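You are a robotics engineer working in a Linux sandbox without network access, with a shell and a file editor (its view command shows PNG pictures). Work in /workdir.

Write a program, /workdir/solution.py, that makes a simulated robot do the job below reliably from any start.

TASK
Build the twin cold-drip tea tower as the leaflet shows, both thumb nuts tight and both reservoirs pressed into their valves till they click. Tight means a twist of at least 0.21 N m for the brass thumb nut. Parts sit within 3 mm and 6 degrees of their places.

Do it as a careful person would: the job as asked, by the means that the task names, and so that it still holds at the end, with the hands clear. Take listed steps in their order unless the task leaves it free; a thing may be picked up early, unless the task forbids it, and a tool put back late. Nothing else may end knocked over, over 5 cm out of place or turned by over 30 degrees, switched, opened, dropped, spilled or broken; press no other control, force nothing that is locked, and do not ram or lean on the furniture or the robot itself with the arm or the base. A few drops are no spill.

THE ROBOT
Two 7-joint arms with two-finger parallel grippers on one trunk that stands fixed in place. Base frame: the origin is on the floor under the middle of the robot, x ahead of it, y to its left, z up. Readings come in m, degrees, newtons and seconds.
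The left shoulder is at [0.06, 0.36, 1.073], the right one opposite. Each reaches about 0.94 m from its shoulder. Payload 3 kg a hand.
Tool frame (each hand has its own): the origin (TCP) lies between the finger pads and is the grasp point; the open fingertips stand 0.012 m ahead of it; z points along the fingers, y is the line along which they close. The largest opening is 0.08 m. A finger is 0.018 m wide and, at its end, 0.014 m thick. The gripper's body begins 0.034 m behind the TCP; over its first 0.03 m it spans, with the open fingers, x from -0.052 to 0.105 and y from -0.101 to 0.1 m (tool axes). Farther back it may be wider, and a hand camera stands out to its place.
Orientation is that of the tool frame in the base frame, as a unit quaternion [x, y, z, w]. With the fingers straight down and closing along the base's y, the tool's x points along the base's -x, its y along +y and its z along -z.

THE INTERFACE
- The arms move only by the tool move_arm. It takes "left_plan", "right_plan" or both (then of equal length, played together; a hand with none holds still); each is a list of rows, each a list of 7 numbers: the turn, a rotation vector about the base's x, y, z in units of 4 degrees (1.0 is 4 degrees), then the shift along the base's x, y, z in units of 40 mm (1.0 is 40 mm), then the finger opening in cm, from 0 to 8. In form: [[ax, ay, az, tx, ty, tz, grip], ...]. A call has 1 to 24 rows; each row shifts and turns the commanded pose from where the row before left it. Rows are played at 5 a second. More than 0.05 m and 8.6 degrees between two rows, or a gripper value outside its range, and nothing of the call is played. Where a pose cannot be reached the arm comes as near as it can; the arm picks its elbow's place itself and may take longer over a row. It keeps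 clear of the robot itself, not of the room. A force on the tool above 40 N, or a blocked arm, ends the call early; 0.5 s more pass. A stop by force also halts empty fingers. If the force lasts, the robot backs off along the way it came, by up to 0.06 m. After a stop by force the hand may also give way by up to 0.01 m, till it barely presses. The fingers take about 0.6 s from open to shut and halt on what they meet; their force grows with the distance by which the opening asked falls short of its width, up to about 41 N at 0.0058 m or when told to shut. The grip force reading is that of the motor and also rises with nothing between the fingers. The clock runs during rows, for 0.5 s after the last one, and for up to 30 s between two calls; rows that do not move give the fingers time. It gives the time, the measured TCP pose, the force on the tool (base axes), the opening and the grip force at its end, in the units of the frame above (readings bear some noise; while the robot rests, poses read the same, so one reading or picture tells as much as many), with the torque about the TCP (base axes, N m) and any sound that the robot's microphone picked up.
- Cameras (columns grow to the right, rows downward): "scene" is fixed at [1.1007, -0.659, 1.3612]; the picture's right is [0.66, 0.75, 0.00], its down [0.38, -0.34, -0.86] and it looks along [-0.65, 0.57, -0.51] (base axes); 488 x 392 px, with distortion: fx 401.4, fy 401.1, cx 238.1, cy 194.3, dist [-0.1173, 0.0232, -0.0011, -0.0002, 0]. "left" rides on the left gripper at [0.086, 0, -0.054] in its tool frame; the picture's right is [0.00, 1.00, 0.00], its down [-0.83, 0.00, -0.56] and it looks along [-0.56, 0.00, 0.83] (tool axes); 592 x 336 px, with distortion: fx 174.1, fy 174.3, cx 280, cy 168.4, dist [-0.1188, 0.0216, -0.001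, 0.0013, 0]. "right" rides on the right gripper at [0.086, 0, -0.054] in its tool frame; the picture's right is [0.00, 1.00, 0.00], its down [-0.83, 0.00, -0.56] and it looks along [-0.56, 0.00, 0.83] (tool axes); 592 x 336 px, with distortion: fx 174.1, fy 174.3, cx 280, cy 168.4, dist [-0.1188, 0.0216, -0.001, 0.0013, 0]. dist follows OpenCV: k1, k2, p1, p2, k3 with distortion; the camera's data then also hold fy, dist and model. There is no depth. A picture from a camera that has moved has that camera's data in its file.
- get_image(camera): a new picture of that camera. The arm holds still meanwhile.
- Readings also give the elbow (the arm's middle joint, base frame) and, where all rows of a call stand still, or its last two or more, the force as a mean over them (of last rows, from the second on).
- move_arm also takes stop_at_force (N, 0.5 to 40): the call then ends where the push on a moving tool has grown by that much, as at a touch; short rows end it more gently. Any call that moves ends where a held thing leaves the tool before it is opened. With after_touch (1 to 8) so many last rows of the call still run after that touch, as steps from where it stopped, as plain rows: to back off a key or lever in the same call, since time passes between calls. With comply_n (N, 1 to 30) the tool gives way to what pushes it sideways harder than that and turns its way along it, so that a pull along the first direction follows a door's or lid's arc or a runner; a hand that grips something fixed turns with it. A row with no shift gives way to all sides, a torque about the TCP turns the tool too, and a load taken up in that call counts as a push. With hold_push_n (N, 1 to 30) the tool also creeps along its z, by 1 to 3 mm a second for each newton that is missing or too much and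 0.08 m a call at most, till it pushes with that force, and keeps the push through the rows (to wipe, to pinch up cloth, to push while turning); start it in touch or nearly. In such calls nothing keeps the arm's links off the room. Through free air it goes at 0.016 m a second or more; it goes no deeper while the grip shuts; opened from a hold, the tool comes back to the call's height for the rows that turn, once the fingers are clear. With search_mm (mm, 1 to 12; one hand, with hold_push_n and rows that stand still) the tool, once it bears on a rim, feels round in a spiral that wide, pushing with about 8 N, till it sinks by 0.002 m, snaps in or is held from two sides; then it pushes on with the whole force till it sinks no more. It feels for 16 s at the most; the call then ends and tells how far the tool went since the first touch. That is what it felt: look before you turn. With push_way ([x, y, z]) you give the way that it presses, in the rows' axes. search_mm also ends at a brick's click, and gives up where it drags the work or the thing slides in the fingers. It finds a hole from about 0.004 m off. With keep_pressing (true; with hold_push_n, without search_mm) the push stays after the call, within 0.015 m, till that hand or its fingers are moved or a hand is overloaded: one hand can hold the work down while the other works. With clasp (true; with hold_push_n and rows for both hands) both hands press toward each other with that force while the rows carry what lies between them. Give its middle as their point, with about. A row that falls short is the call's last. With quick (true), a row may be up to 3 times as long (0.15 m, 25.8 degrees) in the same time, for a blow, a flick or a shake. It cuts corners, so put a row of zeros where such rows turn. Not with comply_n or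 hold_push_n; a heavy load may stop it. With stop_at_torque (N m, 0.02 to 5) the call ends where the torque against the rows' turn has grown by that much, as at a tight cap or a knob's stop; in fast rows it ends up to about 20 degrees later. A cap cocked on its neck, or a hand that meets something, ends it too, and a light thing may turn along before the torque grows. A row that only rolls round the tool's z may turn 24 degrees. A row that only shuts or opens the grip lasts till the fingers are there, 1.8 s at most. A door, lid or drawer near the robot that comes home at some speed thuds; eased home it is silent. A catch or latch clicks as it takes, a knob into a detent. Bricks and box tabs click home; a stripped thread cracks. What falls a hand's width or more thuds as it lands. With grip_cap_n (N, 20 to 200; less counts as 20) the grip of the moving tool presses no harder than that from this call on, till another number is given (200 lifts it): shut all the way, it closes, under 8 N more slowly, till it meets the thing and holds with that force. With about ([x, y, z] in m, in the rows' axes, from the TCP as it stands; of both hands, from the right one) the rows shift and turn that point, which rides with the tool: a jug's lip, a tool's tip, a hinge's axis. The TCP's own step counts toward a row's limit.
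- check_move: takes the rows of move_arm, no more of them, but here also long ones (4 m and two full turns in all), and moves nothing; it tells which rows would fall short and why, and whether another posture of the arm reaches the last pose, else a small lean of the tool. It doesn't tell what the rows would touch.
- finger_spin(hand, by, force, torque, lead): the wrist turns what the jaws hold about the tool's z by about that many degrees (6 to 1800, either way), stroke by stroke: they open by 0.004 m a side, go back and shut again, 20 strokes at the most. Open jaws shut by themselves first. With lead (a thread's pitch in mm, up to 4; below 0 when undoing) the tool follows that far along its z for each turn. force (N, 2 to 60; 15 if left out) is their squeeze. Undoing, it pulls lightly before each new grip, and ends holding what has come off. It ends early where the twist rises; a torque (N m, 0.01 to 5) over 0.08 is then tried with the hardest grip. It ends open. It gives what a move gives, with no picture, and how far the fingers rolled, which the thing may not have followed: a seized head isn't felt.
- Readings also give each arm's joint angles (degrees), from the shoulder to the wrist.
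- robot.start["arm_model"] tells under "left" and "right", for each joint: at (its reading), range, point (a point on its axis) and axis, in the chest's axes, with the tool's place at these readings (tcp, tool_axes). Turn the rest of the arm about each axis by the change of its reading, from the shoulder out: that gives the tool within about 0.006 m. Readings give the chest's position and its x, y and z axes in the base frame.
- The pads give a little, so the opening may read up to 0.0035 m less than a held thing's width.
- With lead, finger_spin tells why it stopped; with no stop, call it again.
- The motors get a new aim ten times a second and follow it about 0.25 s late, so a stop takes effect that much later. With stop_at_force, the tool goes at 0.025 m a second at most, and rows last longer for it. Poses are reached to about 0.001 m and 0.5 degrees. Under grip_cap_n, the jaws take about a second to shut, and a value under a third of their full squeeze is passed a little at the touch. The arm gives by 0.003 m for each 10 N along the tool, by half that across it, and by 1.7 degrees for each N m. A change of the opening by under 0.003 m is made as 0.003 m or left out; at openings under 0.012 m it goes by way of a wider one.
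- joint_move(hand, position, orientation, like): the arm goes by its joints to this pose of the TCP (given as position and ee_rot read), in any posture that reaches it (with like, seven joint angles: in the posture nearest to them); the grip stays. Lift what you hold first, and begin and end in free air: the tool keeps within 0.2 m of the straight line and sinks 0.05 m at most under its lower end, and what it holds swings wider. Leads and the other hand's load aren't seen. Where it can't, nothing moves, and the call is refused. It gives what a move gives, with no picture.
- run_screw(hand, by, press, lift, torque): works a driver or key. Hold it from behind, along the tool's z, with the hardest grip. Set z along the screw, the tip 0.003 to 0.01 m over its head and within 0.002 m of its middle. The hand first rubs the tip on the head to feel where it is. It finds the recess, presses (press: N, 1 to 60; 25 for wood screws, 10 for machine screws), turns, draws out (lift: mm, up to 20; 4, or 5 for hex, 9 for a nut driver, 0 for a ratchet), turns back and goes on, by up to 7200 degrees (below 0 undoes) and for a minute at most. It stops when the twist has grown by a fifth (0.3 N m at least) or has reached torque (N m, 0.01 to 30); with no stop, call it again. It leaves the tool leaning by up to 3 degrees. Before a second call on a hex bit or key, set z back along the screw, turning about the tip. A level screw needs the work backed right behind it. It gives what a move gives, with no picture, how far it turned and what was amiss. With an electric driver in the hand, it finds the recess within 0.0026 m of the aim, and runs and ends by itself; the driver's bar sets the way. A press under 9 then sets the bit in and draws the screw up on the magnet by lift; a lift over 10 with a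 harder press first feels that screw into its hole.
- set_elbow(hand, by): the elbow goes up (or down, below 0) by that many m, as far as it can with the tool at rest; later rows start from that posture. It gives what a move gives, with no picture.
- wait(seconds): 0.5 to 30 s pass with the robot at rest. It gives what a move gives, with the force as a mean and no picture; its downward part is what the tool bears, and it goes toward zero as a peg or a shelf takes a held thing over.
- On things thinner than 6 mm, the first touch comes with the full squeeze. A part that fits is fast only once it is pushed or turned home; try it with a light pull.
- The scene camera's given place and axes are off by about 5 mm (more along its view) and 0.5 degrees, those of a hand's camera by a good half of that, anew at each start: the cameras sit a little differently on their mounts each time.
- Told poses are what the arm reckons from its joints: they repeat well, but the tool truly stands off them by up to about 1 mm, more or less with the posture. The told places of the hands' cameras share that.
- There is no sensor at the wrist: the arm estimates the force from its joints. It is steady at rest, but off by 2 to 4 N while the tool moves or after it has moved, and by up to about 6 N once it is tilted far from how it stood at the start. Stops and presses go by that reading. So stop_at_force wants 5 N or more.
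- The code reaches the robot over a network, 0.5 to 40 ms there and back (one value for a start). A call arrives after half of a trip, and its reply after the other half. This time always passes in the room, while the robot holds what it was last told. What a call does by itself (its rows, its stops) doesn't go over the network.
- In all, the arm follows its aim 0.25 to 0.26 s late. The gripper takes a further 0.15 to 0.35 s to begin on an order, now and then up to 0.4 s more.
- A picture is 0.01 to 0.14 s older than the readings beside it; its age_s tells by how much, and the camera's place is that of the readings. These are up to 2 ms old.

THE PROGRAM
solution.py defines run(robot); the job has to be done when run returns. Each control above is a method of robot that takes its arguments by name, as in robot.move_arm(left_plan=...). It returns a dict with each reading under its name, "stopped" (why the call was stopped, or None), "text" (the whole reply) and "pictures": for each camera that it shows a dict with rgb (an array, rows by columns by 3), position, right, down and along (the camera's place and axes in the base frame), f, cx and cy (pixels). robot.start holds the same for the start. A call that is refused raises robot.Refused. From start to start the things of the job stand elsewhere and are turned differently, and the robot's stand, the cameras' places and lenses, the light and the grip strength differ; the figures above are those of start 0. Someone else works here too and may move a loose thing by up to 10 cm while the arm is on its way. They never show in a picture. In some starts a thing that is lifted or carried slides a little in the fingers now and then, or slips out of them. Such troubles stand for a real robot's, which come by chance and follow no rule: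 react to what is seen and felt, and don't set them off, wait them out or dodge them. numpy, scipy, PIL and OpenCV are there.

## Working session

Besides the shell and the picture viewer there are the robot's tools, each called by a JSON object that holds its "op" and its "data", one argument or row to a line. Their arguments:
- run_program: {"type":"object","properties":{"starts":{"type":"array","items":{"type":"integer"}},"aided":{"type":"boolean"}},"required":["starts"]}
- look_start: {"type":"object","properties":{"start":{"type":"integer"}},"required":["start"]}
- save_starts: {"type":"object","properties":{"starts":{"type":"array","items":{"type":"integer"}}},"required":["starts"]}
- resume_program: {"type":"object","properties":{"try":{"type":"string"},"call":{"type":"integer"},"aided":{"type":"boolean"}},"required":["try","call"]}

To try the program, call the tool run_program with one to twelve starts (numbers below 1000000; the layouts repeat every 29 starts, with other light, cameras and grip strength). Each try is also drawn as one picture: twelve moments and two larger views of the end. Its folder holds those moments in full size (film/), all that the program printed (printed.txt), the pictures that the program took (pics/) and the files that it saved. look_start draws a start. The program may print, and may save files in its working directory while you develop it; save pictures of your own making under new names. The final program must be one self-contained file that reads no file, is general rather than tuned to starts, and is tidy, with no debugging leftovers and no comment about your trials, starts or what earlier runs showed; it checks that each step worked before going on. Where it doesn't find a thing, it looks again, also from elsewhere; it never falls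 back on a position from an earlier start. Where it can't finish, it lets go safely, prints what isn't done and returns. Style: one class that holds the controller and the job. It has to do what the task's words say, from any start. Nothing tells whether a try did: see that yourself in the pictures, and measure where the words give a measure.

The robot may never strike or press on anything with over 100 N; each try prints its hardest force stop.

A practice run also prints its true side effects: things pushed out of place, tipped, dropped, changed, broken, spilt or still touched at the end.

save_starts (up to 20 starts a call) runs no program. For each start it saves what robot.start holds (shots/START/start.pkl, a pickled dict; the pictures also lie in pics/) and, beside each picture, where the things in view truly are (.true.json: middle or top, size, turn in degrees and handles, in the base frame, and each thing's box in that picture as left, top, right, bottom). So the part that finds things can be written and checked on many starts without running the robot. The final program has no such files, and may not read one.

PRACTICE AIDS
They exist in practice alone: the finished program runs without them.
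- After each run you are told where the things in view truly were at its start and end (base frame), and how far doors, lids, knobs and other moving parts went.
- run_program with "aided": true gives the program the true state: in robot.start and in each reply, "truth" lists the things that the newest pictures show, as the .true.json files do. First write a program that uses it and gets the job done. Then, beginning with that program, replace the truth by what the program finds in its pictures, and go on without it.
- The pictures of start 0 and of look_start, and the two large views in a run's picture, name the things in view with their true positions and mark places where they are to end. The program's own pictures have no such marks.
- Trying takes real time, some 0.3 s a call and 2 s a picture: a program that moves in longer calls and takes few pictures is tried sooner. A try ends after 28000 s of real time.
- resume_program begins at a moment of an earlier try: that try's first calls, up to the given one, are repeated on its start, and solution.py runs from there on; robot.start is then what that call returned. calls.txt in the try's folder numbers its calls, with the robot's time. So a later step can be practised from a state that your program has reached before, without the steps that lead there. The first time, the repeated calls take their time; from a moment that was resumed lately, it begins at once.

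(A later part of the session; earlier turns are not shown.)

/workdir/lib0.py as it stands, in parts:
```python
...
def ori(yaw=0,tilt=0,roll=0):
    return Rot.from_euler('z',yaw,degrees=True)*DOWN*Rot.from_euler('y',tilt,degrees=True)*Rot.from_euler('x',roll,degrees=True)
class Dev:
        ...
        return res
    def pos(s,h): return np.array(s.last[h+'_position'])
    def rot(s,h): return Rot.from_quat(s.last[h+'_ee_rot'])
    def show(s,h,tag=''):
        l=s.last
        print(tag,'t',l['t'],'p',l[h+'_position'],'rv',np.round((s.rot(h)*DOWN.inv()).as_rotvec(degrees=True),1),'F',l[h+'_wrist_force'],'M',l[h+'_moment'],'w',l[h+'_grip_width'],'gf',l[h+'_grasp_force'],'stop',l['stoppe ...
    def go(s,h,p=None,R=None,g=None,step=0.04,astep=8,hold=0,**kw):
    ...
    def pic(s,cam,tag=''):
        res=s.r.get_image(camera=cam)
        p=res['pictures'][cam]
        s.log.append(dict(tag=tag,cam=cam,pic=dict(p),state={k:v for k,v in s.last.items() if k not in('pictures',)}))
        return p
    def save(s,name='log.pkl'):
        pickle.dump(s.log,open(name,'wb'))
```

View /workdir/v/a.png

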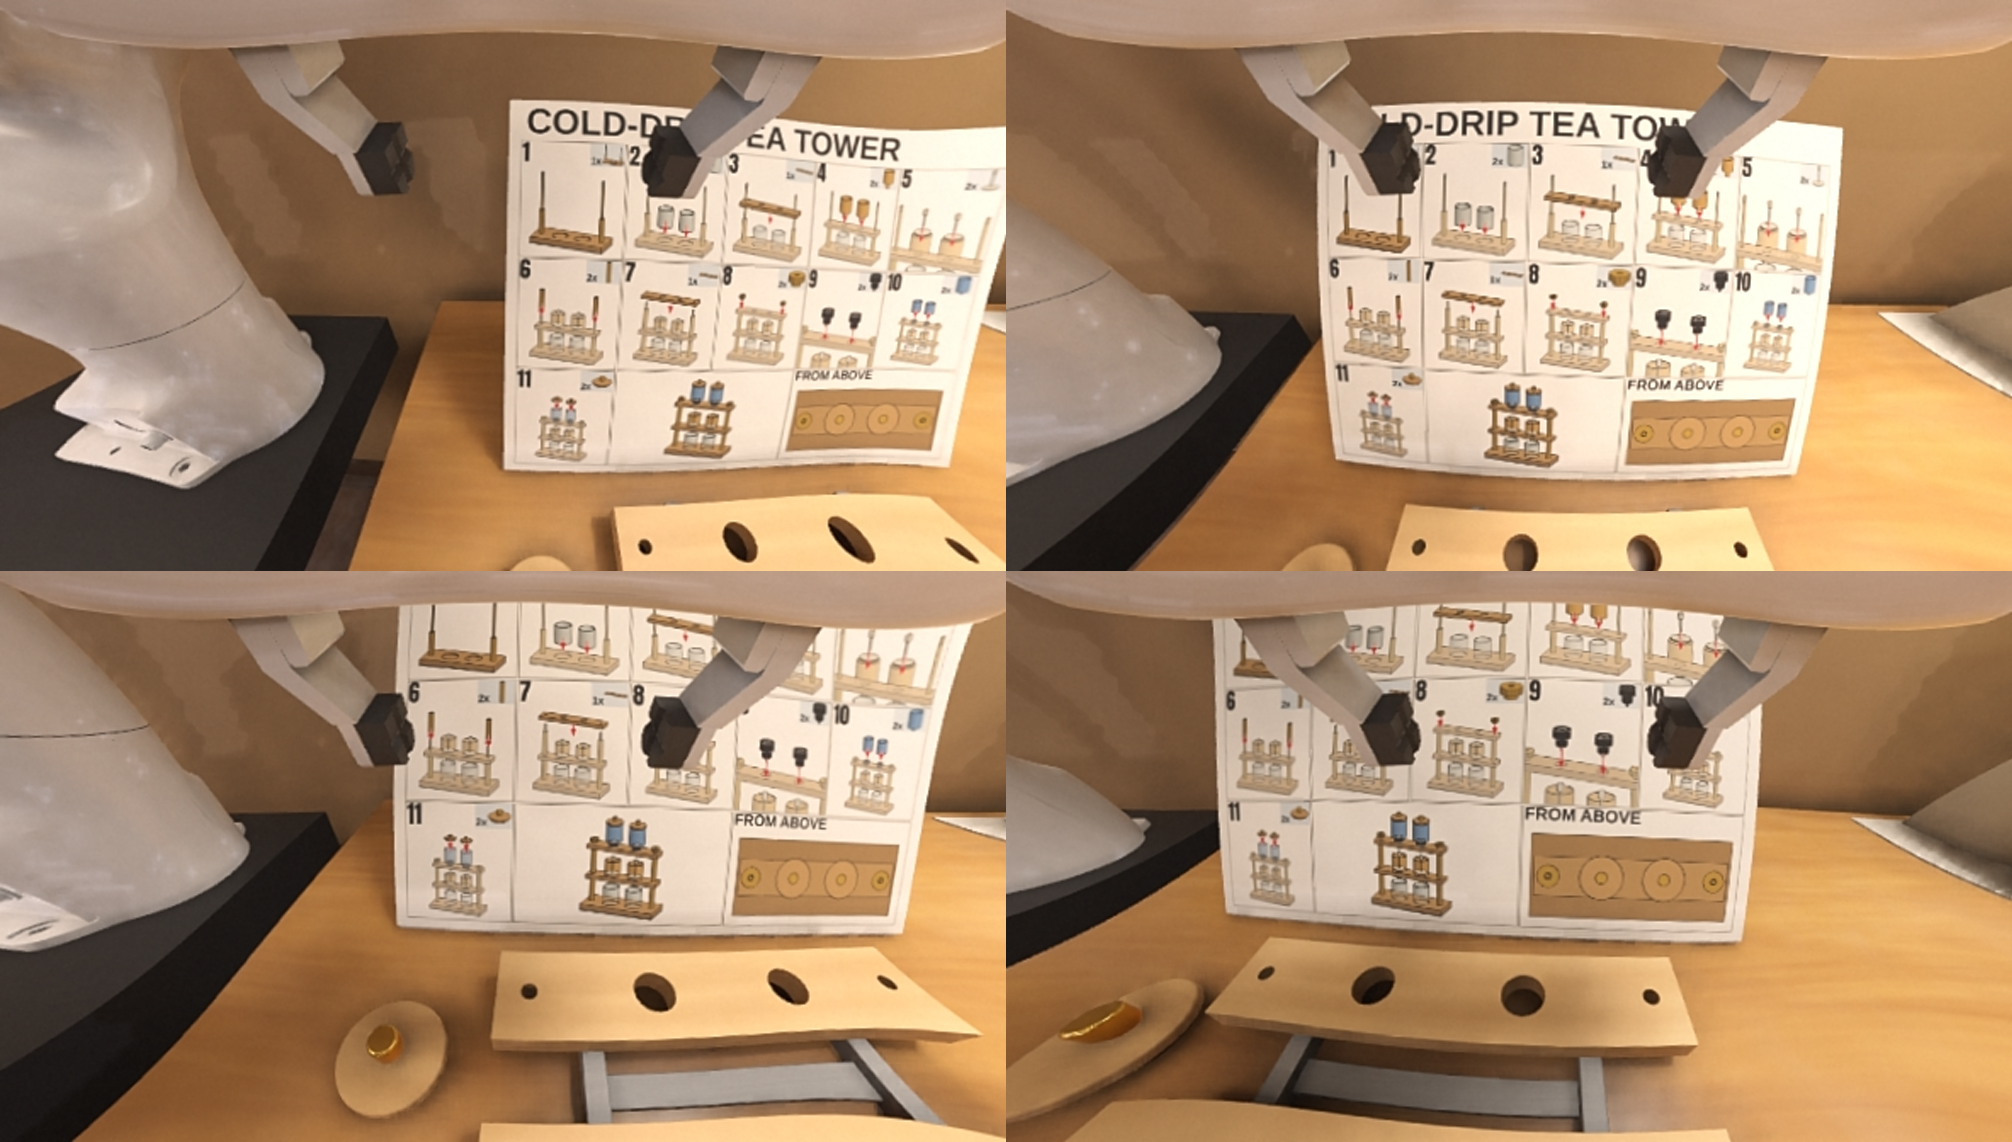

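```bash
cd /workdir; cat > truth.py <<'E'
import json
def truth(s):
    T={}
    for c in ['scene','left','right']:
        for t in json.load(open(f'/workdir/shots/{s}/pics/000_{c}.true.json'))['things']:
            T[(t['name'],tuple(t['centre']))]=t
    return list(T.values())
E
python3 - <<'E'
from truth import truth
import numpy as np
for s in range(29):
    o=[]
    for t in truth(s):
        c=np.array(t['centre'][:2]); dl=np.linalg.norm(c-[0.06,0.36]); dr=np.linalg.norm(c-[0.06,-0.36])
        if min(dl,dr)>0.74: o.append(f"{t['name'].split()[-1]}({c[0]:.2f},{c[1]:.2f}) {'L' if dl<dr else 'R'}{min(dl,dr):.2f}")
    print(s,o)
E
cat lib0.py > solution.py; cat >> solution.py <<'E'
def run(robot):
    d=Dev(robot)
    d.go('left',[0.4,0.3,1.2]); d.go('left',[0.35,0.45,1.25])
    h='right'
    d.go(h,[0.47,-0.28,1.1])
    # top views, camera looking straight down
    for x,y in [(0.35,-0.2),(0.35,-0.05),(0.35,0.1),(0.52,0.1),(0.52,-0.06),(0.52,-0.2),(0.7,-0.2),(0.7,-0.05),(0.68,0.08)]:
        d.go(h,[x,y,1.05],ori(0,0)); d.show(h); d.pic(h,'top')
    d.go(h,[0.5,-0.3,1.08],ori(90,0))
    for x in (0.35,0.43,0.51,0.6,0.7):
        d.go(h,[x,-0.22,0.93],ori(90,-20)); d.show(h); d.pic(h,'side')
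    for x in (0.7,0.6,0.51,0.42,0.33):
        d.go(h,[x,-0.27,0.83],ori(90,-45)); d.show(h); d.pic(h,'low')
    d.go(h,[0.4,-0.27,1.0],ori(90,-45))
    for x in (0.404,0.62):
        d.go(h,[x,-0.10,1.04],ori(90,-45)); d.show(h); d.pic(h,'rod'); d.pic('scene','rod')
    d.save()
E
```

```text
0 ['filter(0.84,-0.03) R0.84', 'spacer(0.78,-0.11) R0.77']
1 ['spacer(0.77,-0.03) R0.78']
2 ['filter(0.81,-0.10) R0.80', 'spacer(0.76,-0.02) R0.78']
3 ['spacer(0.80,-0.03) R0.81', 'beaker(0.88,0.06) L0.87', 'spacer(0.88,-0.02) R0.89', 'valve(0.79,0.05) L0.79', 'nut(0.88,-0.15) R0.85']
4 ['beaker(0.80,-0.18) R0.76', 'spacer(0.76,-0.04) R0.77']
5 ['filter(0.85,-0.13) R0.82', 'spacer(0.82,-0.03) R0.83', 'valve(0.79,0.05) L0.79']
6 ['beaker(0.84,-0.14) R0.81', 'filter(0.81,0.08) L0.80', 'spacer(0.79,-0.07) R0.78']
7 ['shelf(0.85,0.10) L0.83', 'beaker(0.79,-0.09) R0.78', 'spacer(0.74,-0.02) R0.76', 'nut(0.80,-0.19) R0.76']
8 ['filter(0.82,-0.05) R0.82', 'spacer(0.78,-0.13) R0.76']
9 ['beaker(0.80,0.06) L0.80', 'spacer(0.75,-0.04) R0.76']
10 ['spacer(0.79,0.07) L0.79', 'beaker(0.80,-0.11) R0.78', 'filter(0.90,-0.04) R0.90', 'spacer(0.89,0.10) L0.87', 'valve(0.81,0.14) L0.78']
11 ['spacer(0.75,0.00) R0.78', 'beaker(0.80,-0.21) R0.76', 'spacer(0.73,-0.04) R0.75', 'valve(0.78,0.06) L0.77']
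12 ['filter(0.85,-0.22) R0.80', 'spacer(0.81,-0.16) R0.78', 'valve(0.78,0.06) L0.78']
13 ['beaker(0.86,-0.17) R0.82', 'filter(0.84,0.05) L0.84', 'spacer(0.77,-0.06) R0.77', 'valve(0.74,0.06) L0.74']
14 ['beaker(0.79,-0.21) R0.74', 'spacer(0.77,-0.02) R0.78']
15 ['shelf(0.85,0.10) L0.84', 'spacer(0.76,-0.01) R0.78']
16 ['spacer(0.80,-0.04) R0.81', 'beaker(0.90,-0.09) R0.88', 'spacer(0.88,-0.01) R0.89', 'valve(0.81,0.05) L0.81']
17 ['beaker(0.81,-0.06) R0.80', 'spacer(0.76,0.04) L0.77']
18 ['spacer(0.74,0.03) L0.76', 'beaker(0.89,0.08) L0.87', 'spacer(0.84,-0.01) R0.86', 'valve(0.76,0.12) L0.75']
19 ['beaker(0.82,-0.20) R0.78', 'spacer(0.79,-0.05) R0.79']
20 ['beaker(0.84,0.04) L0.85', 'filter(0.85,-0.15) R0.82', 'spacer(0.78,-0.07) R0.77']
21 ['beaker(0.80,-0.12) R0.78', 'spacer(0.74,-0.04) R0.76']
22 ['filter(0.85,-0.02) R0.86', 'spacer(0.77,-0.08) R0.76', 'valve(0.73,0.04) L0.74']
23 ['filter(0.79,-0.13) R0.76', 'spacer(0.72,-0.02) R0.75']
24 ['filter(0.81,-0.01) R0.83', 'spacer(0.73,-0.03) R0.75']
25 ['beaker(0.83,0.07) L0.82', 'filter(0.79,-0.14) R0.76', 'spacer(0.78,-0.03) R0.79']
26 ['spacer(0.74,0.03) L0.75', 'spacer(0.82,-0.08) R0.81', 'valve(0.76,0.12) L0.74']
27 ['beaker(0.84,-0.06) R0.83', 'filter(0.86,-0.15) R0.82', 'spacer(0.78,-0.03) R0.79', 'valve(0.75,0.05) L0.76']
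28 ['beaker(0.83,0.04) L0.83', 'filter(0.86,-0.06) R0.86', 'spacer(0.76,-0.04) R0.77']
```

{"op": "run_program", "data": {
  "starts": [0]
}}

```text
start 0: the program ran to its end; ended at 37 s after 49 calls; force stops 0; side effects: none; picture: runs/005_start0/film.png
truly, at the start (base frame, m): tower base middle [0.512, -0.06, 0.865], turned 2.0 degrees; tower shelf middle [0.553, 0.146, 0.759], turned -1.0 degrees; glass beaker middle [0.308, -0.19, 0.773], turned 11.0 degrees; amber brew glass middle [0.53, 0.05, 0.791], turned 2.0 degrees; white filter middle [0.386, -0.223, 0.772], turned -7.0 degrees; brass spacer middle [0.689, -0.034, 0.786], turned 0.0 degrees; black drip valve middle [0.44, 0.048, 0.77], turned 2.0 degrees; wooden lid middle [0.333, 0.064, 0.754], turned -79.0 degrees; tower shelf middle [0.555, 0.232, 0.759], turned -1.0 degrees; glass beaker middle [0.673, -0.205, 0.773], turned -126.0 degrees; amber brew glass middle [0.623, 0.05, 0.791], turned -3.0 degrees; white filter middle [0.836, -0.026, 0.772], turned 119.0 degrees; brass spacer middle [0.783, -0.106, 0.786], turned -17.0 degrees; black drip valve middle [0.713, 0.046, 0.77], turned -3.0 degrees; wooden lid middle [0.371, 0.205, 0.754], turned -9.0 degrees; brass thumb nut middle [0.475, -0.206, 0.748], turned 32.0 degrees
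truly, at the end (base frame, m): tower base middle [0.512, -0.06, 0.865], turned 2.0 degrees; tower shelf middle [0.553, 0.146, 0.759], turned -1.0 degrees; glass beaker middle [0.308, -0.19, 0.773], turned 11.0 degrees; amber brew glass middle [0.53, 0.05, 0.791], turned 2.0 degrees; white filter middle [0.386, -0.223, 0.772], turned -7.0 degrees; brass spacer middle [0.689, -0.034, 0.786], turned 0.0 degrees; black drip valve middle [0.44, 0.048, 0.77], turned 2.0 degrees; wooden lid middle [0.333, 0.064, 0.754], turned -79.0 degrees; tower shelf middle [0.555, 0.232, 0.759], turned -1.0 degrees; glass beaker middle [0.673, -0.205, 0.773], turned -126.0 degrees; amber brew glass middle [0.623, 0.05, 0.791], turned -3.0 degrees; white filter middle [0.836, -0.026, 0.772], turned 119.0 degrees; brass spacer middle [0.783, -0.106, 0.786], turned -17.0 degrees; black drip valve middle [0.713, 0.046, 0.77], turned -3.0 degrees; wooden lid middle [0.371, 0.205, 0.754], turned -9.0 degrees; brass thumb nut middle [0.475, -0.206, 0.748], turned 32.0 degrees
  0.   0. ] F [-2.1, -3.2, -1.2] M [0.23, -0.22, -0.05] w 0.0799 gf 0.1 stop None 
 t 8.4 p [0.3502, 0.1001, 1.0503] rv [0.  0.5 0. ] F [-0.7, -1.1, -0.4] M [0.13, -0.05, -0.08] w 0.0799 gf 0.1 stop None 
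 t 10.0 p [0.5209, 0.0996, 1.0497] rv [0.5 0.1 0. ] F [-1.4, -2.2, -0.4] M [0.03, -0.23, -0.18] w 0.0799 gf 0.0 stop None 
 t 11.3 p [0.519, -0.0605, 1.0501] rv [ 0.2 -0.6  0.2] F [-2.5, -2.2, -1.0] M [0.02, -0.27, -0.13] w 0.0799 gf 0.1 stop None 
 t 12.6 p [0.5206, -0.1993, 1.0503] rv [-0.3  0.  -0.2] F [-1.3, -0.3, 0.6] M [0.01, -0.08, -0.02] w 0.0799 gf 0.2 stop None 
 t 14.3 p [0.7006, -0.2002, 1.0491] rv [-0.2  0.3 -0.1] F [-1.7, -1.4, -0.4] M [-0.01, -0.21, -0.1] w 0.0799 gf 0.0 stop None 
 t 15.6 p [0.7001, -0.0505, 1.0508] rv [ 0.1 -0.1  0. ] F [-2.9, -0.4, 1.2] M [0.03, -0.31, -0.07] w 0.0799 gf 0.0 stop None 
 t 16.9 p [0.6799, 0.0794, 1.0501] rv [ 0.2 -0.1  0. ] F [-1.0, -3.0, 0.5] M [0.24, -0.16, -0.02] w 0.0799 gf 0.0 stop None 
 t 21.6 p [0.3504, -0.2209, 0.9301] rv [ 15.2 -15.5  89. ] F [-1.0, -2.6, 1.6] M [0.03, -0.12, -0.04] w 0.0799 gf 0.1 stop None 
 t 22.5 p [0.4306, -0.2195, 0.9299] rv [ 16.  -15.2  89. ] F [-2.2, -2.0, 1.9] M [0.08, -0.27, -0.17] w 0.0799 gf 0.0 stop None 
 t 23.4 p [0.5096, -0.2201, 0.9299] rv [ 16.  -15.6  89. ] F [-0.8, -0.9, 0.7] M [0.0, -0.21, -0.14] w 0.0799 gf 0.1 stop None 
 t 24.7 p [0.5998, -0.2198, 0.9306] rv [ 15.5 -16.   88.7] F [-0.7, -0.5, 0.9] M [-0.07, -0.2, -0.04] w 0.0799 gf 0.0 stop None 
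 t 25.8 p [0.7003, -0.2202, 0.9298] rv [ 15.5 -15.7  89.3] F [-2.2, -0.8, 0.6] M [0.05, -0.32, -0.25] w 0.0799 gf 0.0 stop None 
 t 27.3 p [0.6999, -0.27, 0.8301] rv [ 35.2 -35.   85. ] F [-2.1, -2.3, 0.4] M [0.15, -0.33, -0.22] w 0.0799 gf 0.3 stop None 
 t 28.4 p [0.5996, -0.2705, 0.8293] rv [ 35.1 -35.2  84.8] F [-2.4, -5.2, -0.8] M [0.26, -0.23, -0.24] w 0.0799 gf 0.0 stop None 
 t 29.5 p [0.5096, -0.2696, 0.8303] rv [ 35.1 -35.2  84.8] F [-0.7, -3.6, 1.9] M [0.06, -0.14, -0.03] w 0.0799 gf 0.0 stop None 
 t 30.6 p [0.4202, -0.2696, 0.8303] rv [ 35.1 -35.2  84.8] F [-1.9, -3.8, -0.1] M [0.29, -0.14, -0.17] w 0.0799 gf 0.0 stop None 
 t 31.8 p [0.3297, -0.2702, 0.8296] rv [ 35.5 -35.4  85.1] F [-0.9, -3.2, 1.2] M [0.1, -0.15, 0.03] w 0.0799 gf 0.1 stop None 
 t 35.0 p [0.4038, -0.0994, 1.0398] rv [ 35.4 -35.1  84.9] F [-2.2, -3.3, 1.7] M [0.11, -0.3, -0.27] w 0.0799 gf 0.1 stop None 
 t 36.7 p [0.6206, -0.1005, 1.0396] rv [ 35.1 -35.5  84.9] F [-1.4, -2.3, 1.3] M [0.04, -0.3, -0.1] w 0.0799 gf 0.1 stop None
```

```bash
cd /workdir; cat > vw.py <<'E'
import pickle, cv2, numpy as np, glob, json, sys
def load(run):
    return pickle.load(open(glob.glob(f'/workdir/runs/{run}*')[0]+'/log.pkl','rb'))
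def bgr(p): return np.ascontiguousarray(p['rgb'][:,:,::-1])
def mont(ims,cols,name='/workdir/v/a.png',scale=1):
    ims=[cv2.resize(i,None,fx=scale,fy=scale,interpolation=cv2.INTER_CUBIC) if scale!=1 else i for i in ims]
    H=max(i.shape[0] for i in ims);W=max(i.shape[1] for i in ims)
    ims=[cv2.copyMakeBorder(i,0,H-i.shape[0],0,W-i.shape[1],0) for i in ims]
    while len(ims)%cols: ims.append(np.zeros_like(ims[0]))
    cv2.imwrite(name,np.vstack([np.hstack(ims[i:i+cols]) for i in range(0,len(ims),cols)]))
def proj(p,X):
    X=np.asarray(X,float); d=X-p['position']
    x=d@p['right'];y=d@p['down'];z=d@p['along']
    x=x/z;y=y/z;k1,k2,p1,p2,k3=p['dist'];r2=x*x+y*y;k=1+k1*r2+k2*r2*r2+k3*r2**3
    xd=x*k+2*p1*x*y+p2*(r2+2*x*x);yd=y*k+p1*(r2+2*y*y)+2*p2*x*y
    return np.stack([p['f']*xd+p['cx'],p['fy']*yd+p['cy']],-1)
def plane(p,o,u,v,ur,vr,res):
    a=np.arange(ur[0],ur[1],res);b=np.arange(vr[1],vr[0],-res)
    X=np.asarray(o)+a[None,:,None]*np.asarray(u)+b[:,None,None]*np.asarray(v)
    uv=proj(p,X).astype(np.float32)
    return cv2.remap(bgr(p),uv[...,0],uv[...,1],cv2.INTER_CUBIC)
def side(p,xy,zr,hw=0.04,res=0.0002,grid=0.01):
    d=np.r_[np.asarray(xy)-p['position'][:2],0];d/=np.linalg.norm(d);u=np.cross(d,[0,0,1])
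    im=plane(p,[xy[0],xy[1],0],u,[0,0,1],(-hw,hw),zr,res)
    for z in np.arange(np.ceil(zr[0]/grid)*grid,zr[1],grid):
        y=int(round((zr[1]-z)/res)); cv2.line(im,(0,y),(12,y),(0,255,0),1); cv2.putText(im,f'{z*1000:.0f}',(14,y+4),0,0.4,(0,255,0),1)
    for a in np.arange(-hw,hw,grid):
        x=int(round((a+hw)/res)); cv2.line(im,(x,0),(x,10),(0,255,0),1)
    return im
E
python3 - <<'E'
from vw import *
L=load('005')
mont([bgr(l['pic']) for l in L if l['tag']=='top'],3,'v/a.png',1.1)
mont([bgr(l['pic'])[::-1,::-1] for l in L if l['tag'] in('side','low','rod') and l['cam']!='scene'],3,'v/b.png',1.1)
E
```

```text
(no output)
```

View /workdir/v/a.png

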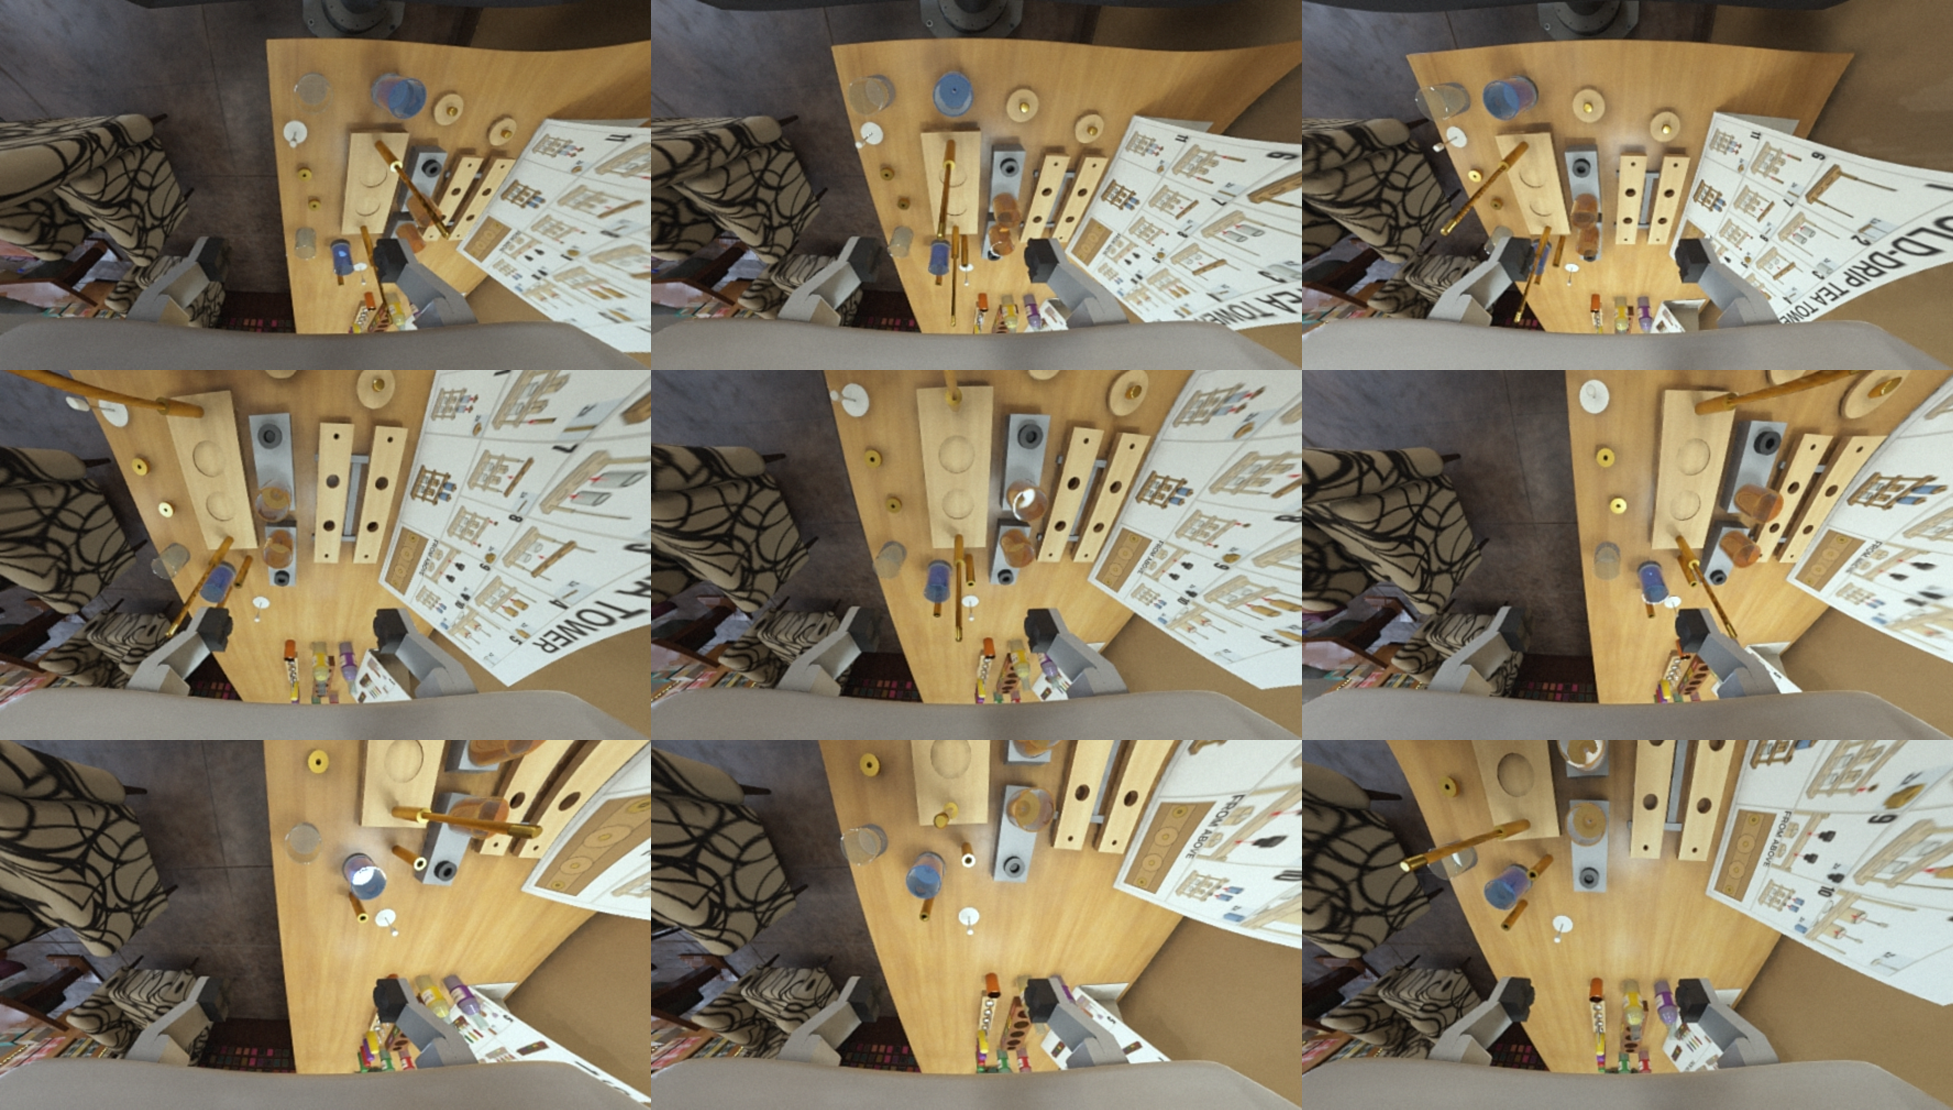

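View /workdir/v/b.png

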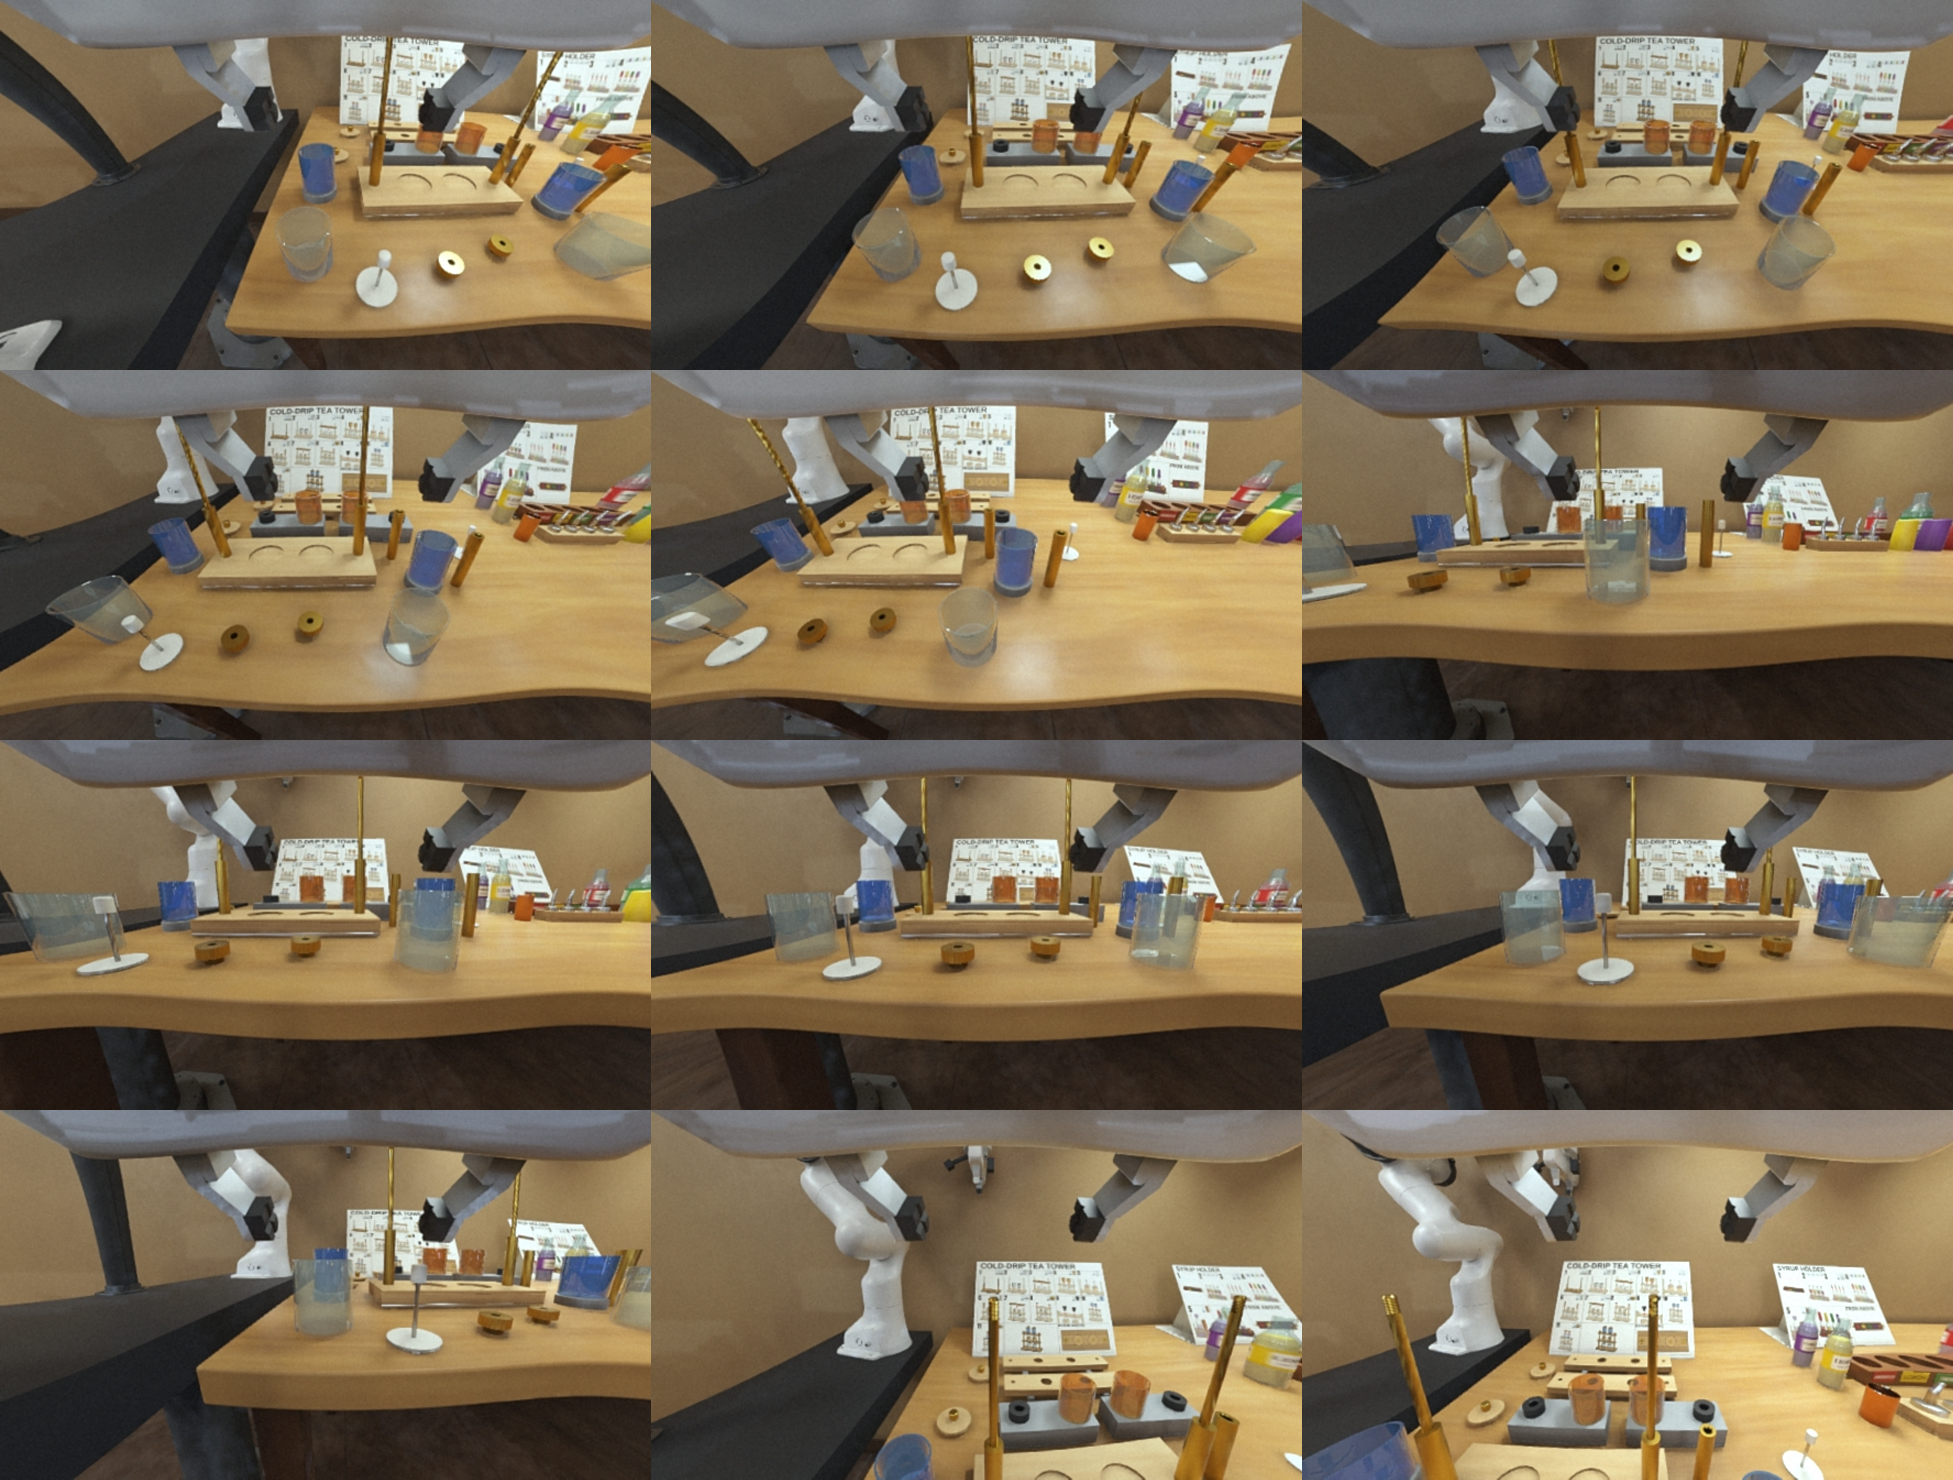

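```bash
cd /workdir; python3 - <<'E'
from vw import *
L=load('005')
top=[l['pic'] for l in L if l['tag']=='top']
low=[l['pic'] for l in L if l['tag']=='low']
rod=[l['pic'] for l in L if l['tag']=='rod' and l['cam']!='scene']
def og(p,z,xr,yr,res=0.0005):
    im=plane(p,[0,0,z],[1,0,0],[0,1,0],xr,yr,res)
    for x in np.arange(np.ceil(xr[0]/.02)*.02,xr[1],.02):
        c=int(round((x-xr[0])/res)); cv2.line(im,(c,0),(c,8),(0,255,0)); cv2.putText(im,f'{x*1000:.0f}',(c-10,20),0,0.35,(0,255,0))
    for y in np.arange(np.ceil(yr[0]/.02)*.02,yr[1],.02):
        c=int(round((yr[1]-y)/res)); cv2.line(im,(0,c),(8,c),(0,255,0)); cv2.putText(im,f'{y*1000:.0f}',(10,c+4),0,0.35,(0,255,0))
    return im
a=og(top[4],0.768,(0.36,0.68),(-0.13,0.01))
b=og(top[3],0.767,(0.40,0.72),(0.1,0.27))
c=og(top[1],0.82,(0.24,0.40),(-0.12,0.02))
d=og(top[7],0.82,(0.63,0.79),(-0.17,-0.03))
r1=np.vstack([a,b,np.hstack([c,d])])
s=[side(low[4],(0.386,-0.223),(0.73,0.82),0.03),side(low[3],(0.475,-0.206),(0.73,0.82),0.025),side(low[0],(0.673,-0.205),(0.73,0.82),0.035),side(low[0],(0.783,-0.106),(0.73,0.84),0.02)]
t=[side(rod[0],(0.404,-0.064),(0.91,1.0),0.02),side(rod[1],(0.62,-0.056),(0.91,1.0),0.02),side(low[3],(0.404,-0.064),(0.73,0.87),0.04,0.0003),side(low[0],(0.71,-0.1),(0.73,0.84),0.04,0.00025)]
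mont(s,4,'v/b1.png');mont(t,4,'v/b2.png')
mont([cv2.imread('v/b1.png'),cv2.imread('v/b2.png')],1,'v/b.png')
cv2.imwrite('v/a.png',r1)
E
```

```text
Traceback (most recent call last):
  File "<stdin>", line 17, in <module>
ValueError: all the input array dimensions except for the concatenation axis must match exactly, but along dimension 1, the array at index 0 has size 641 and the array at index 1 has size 640
```

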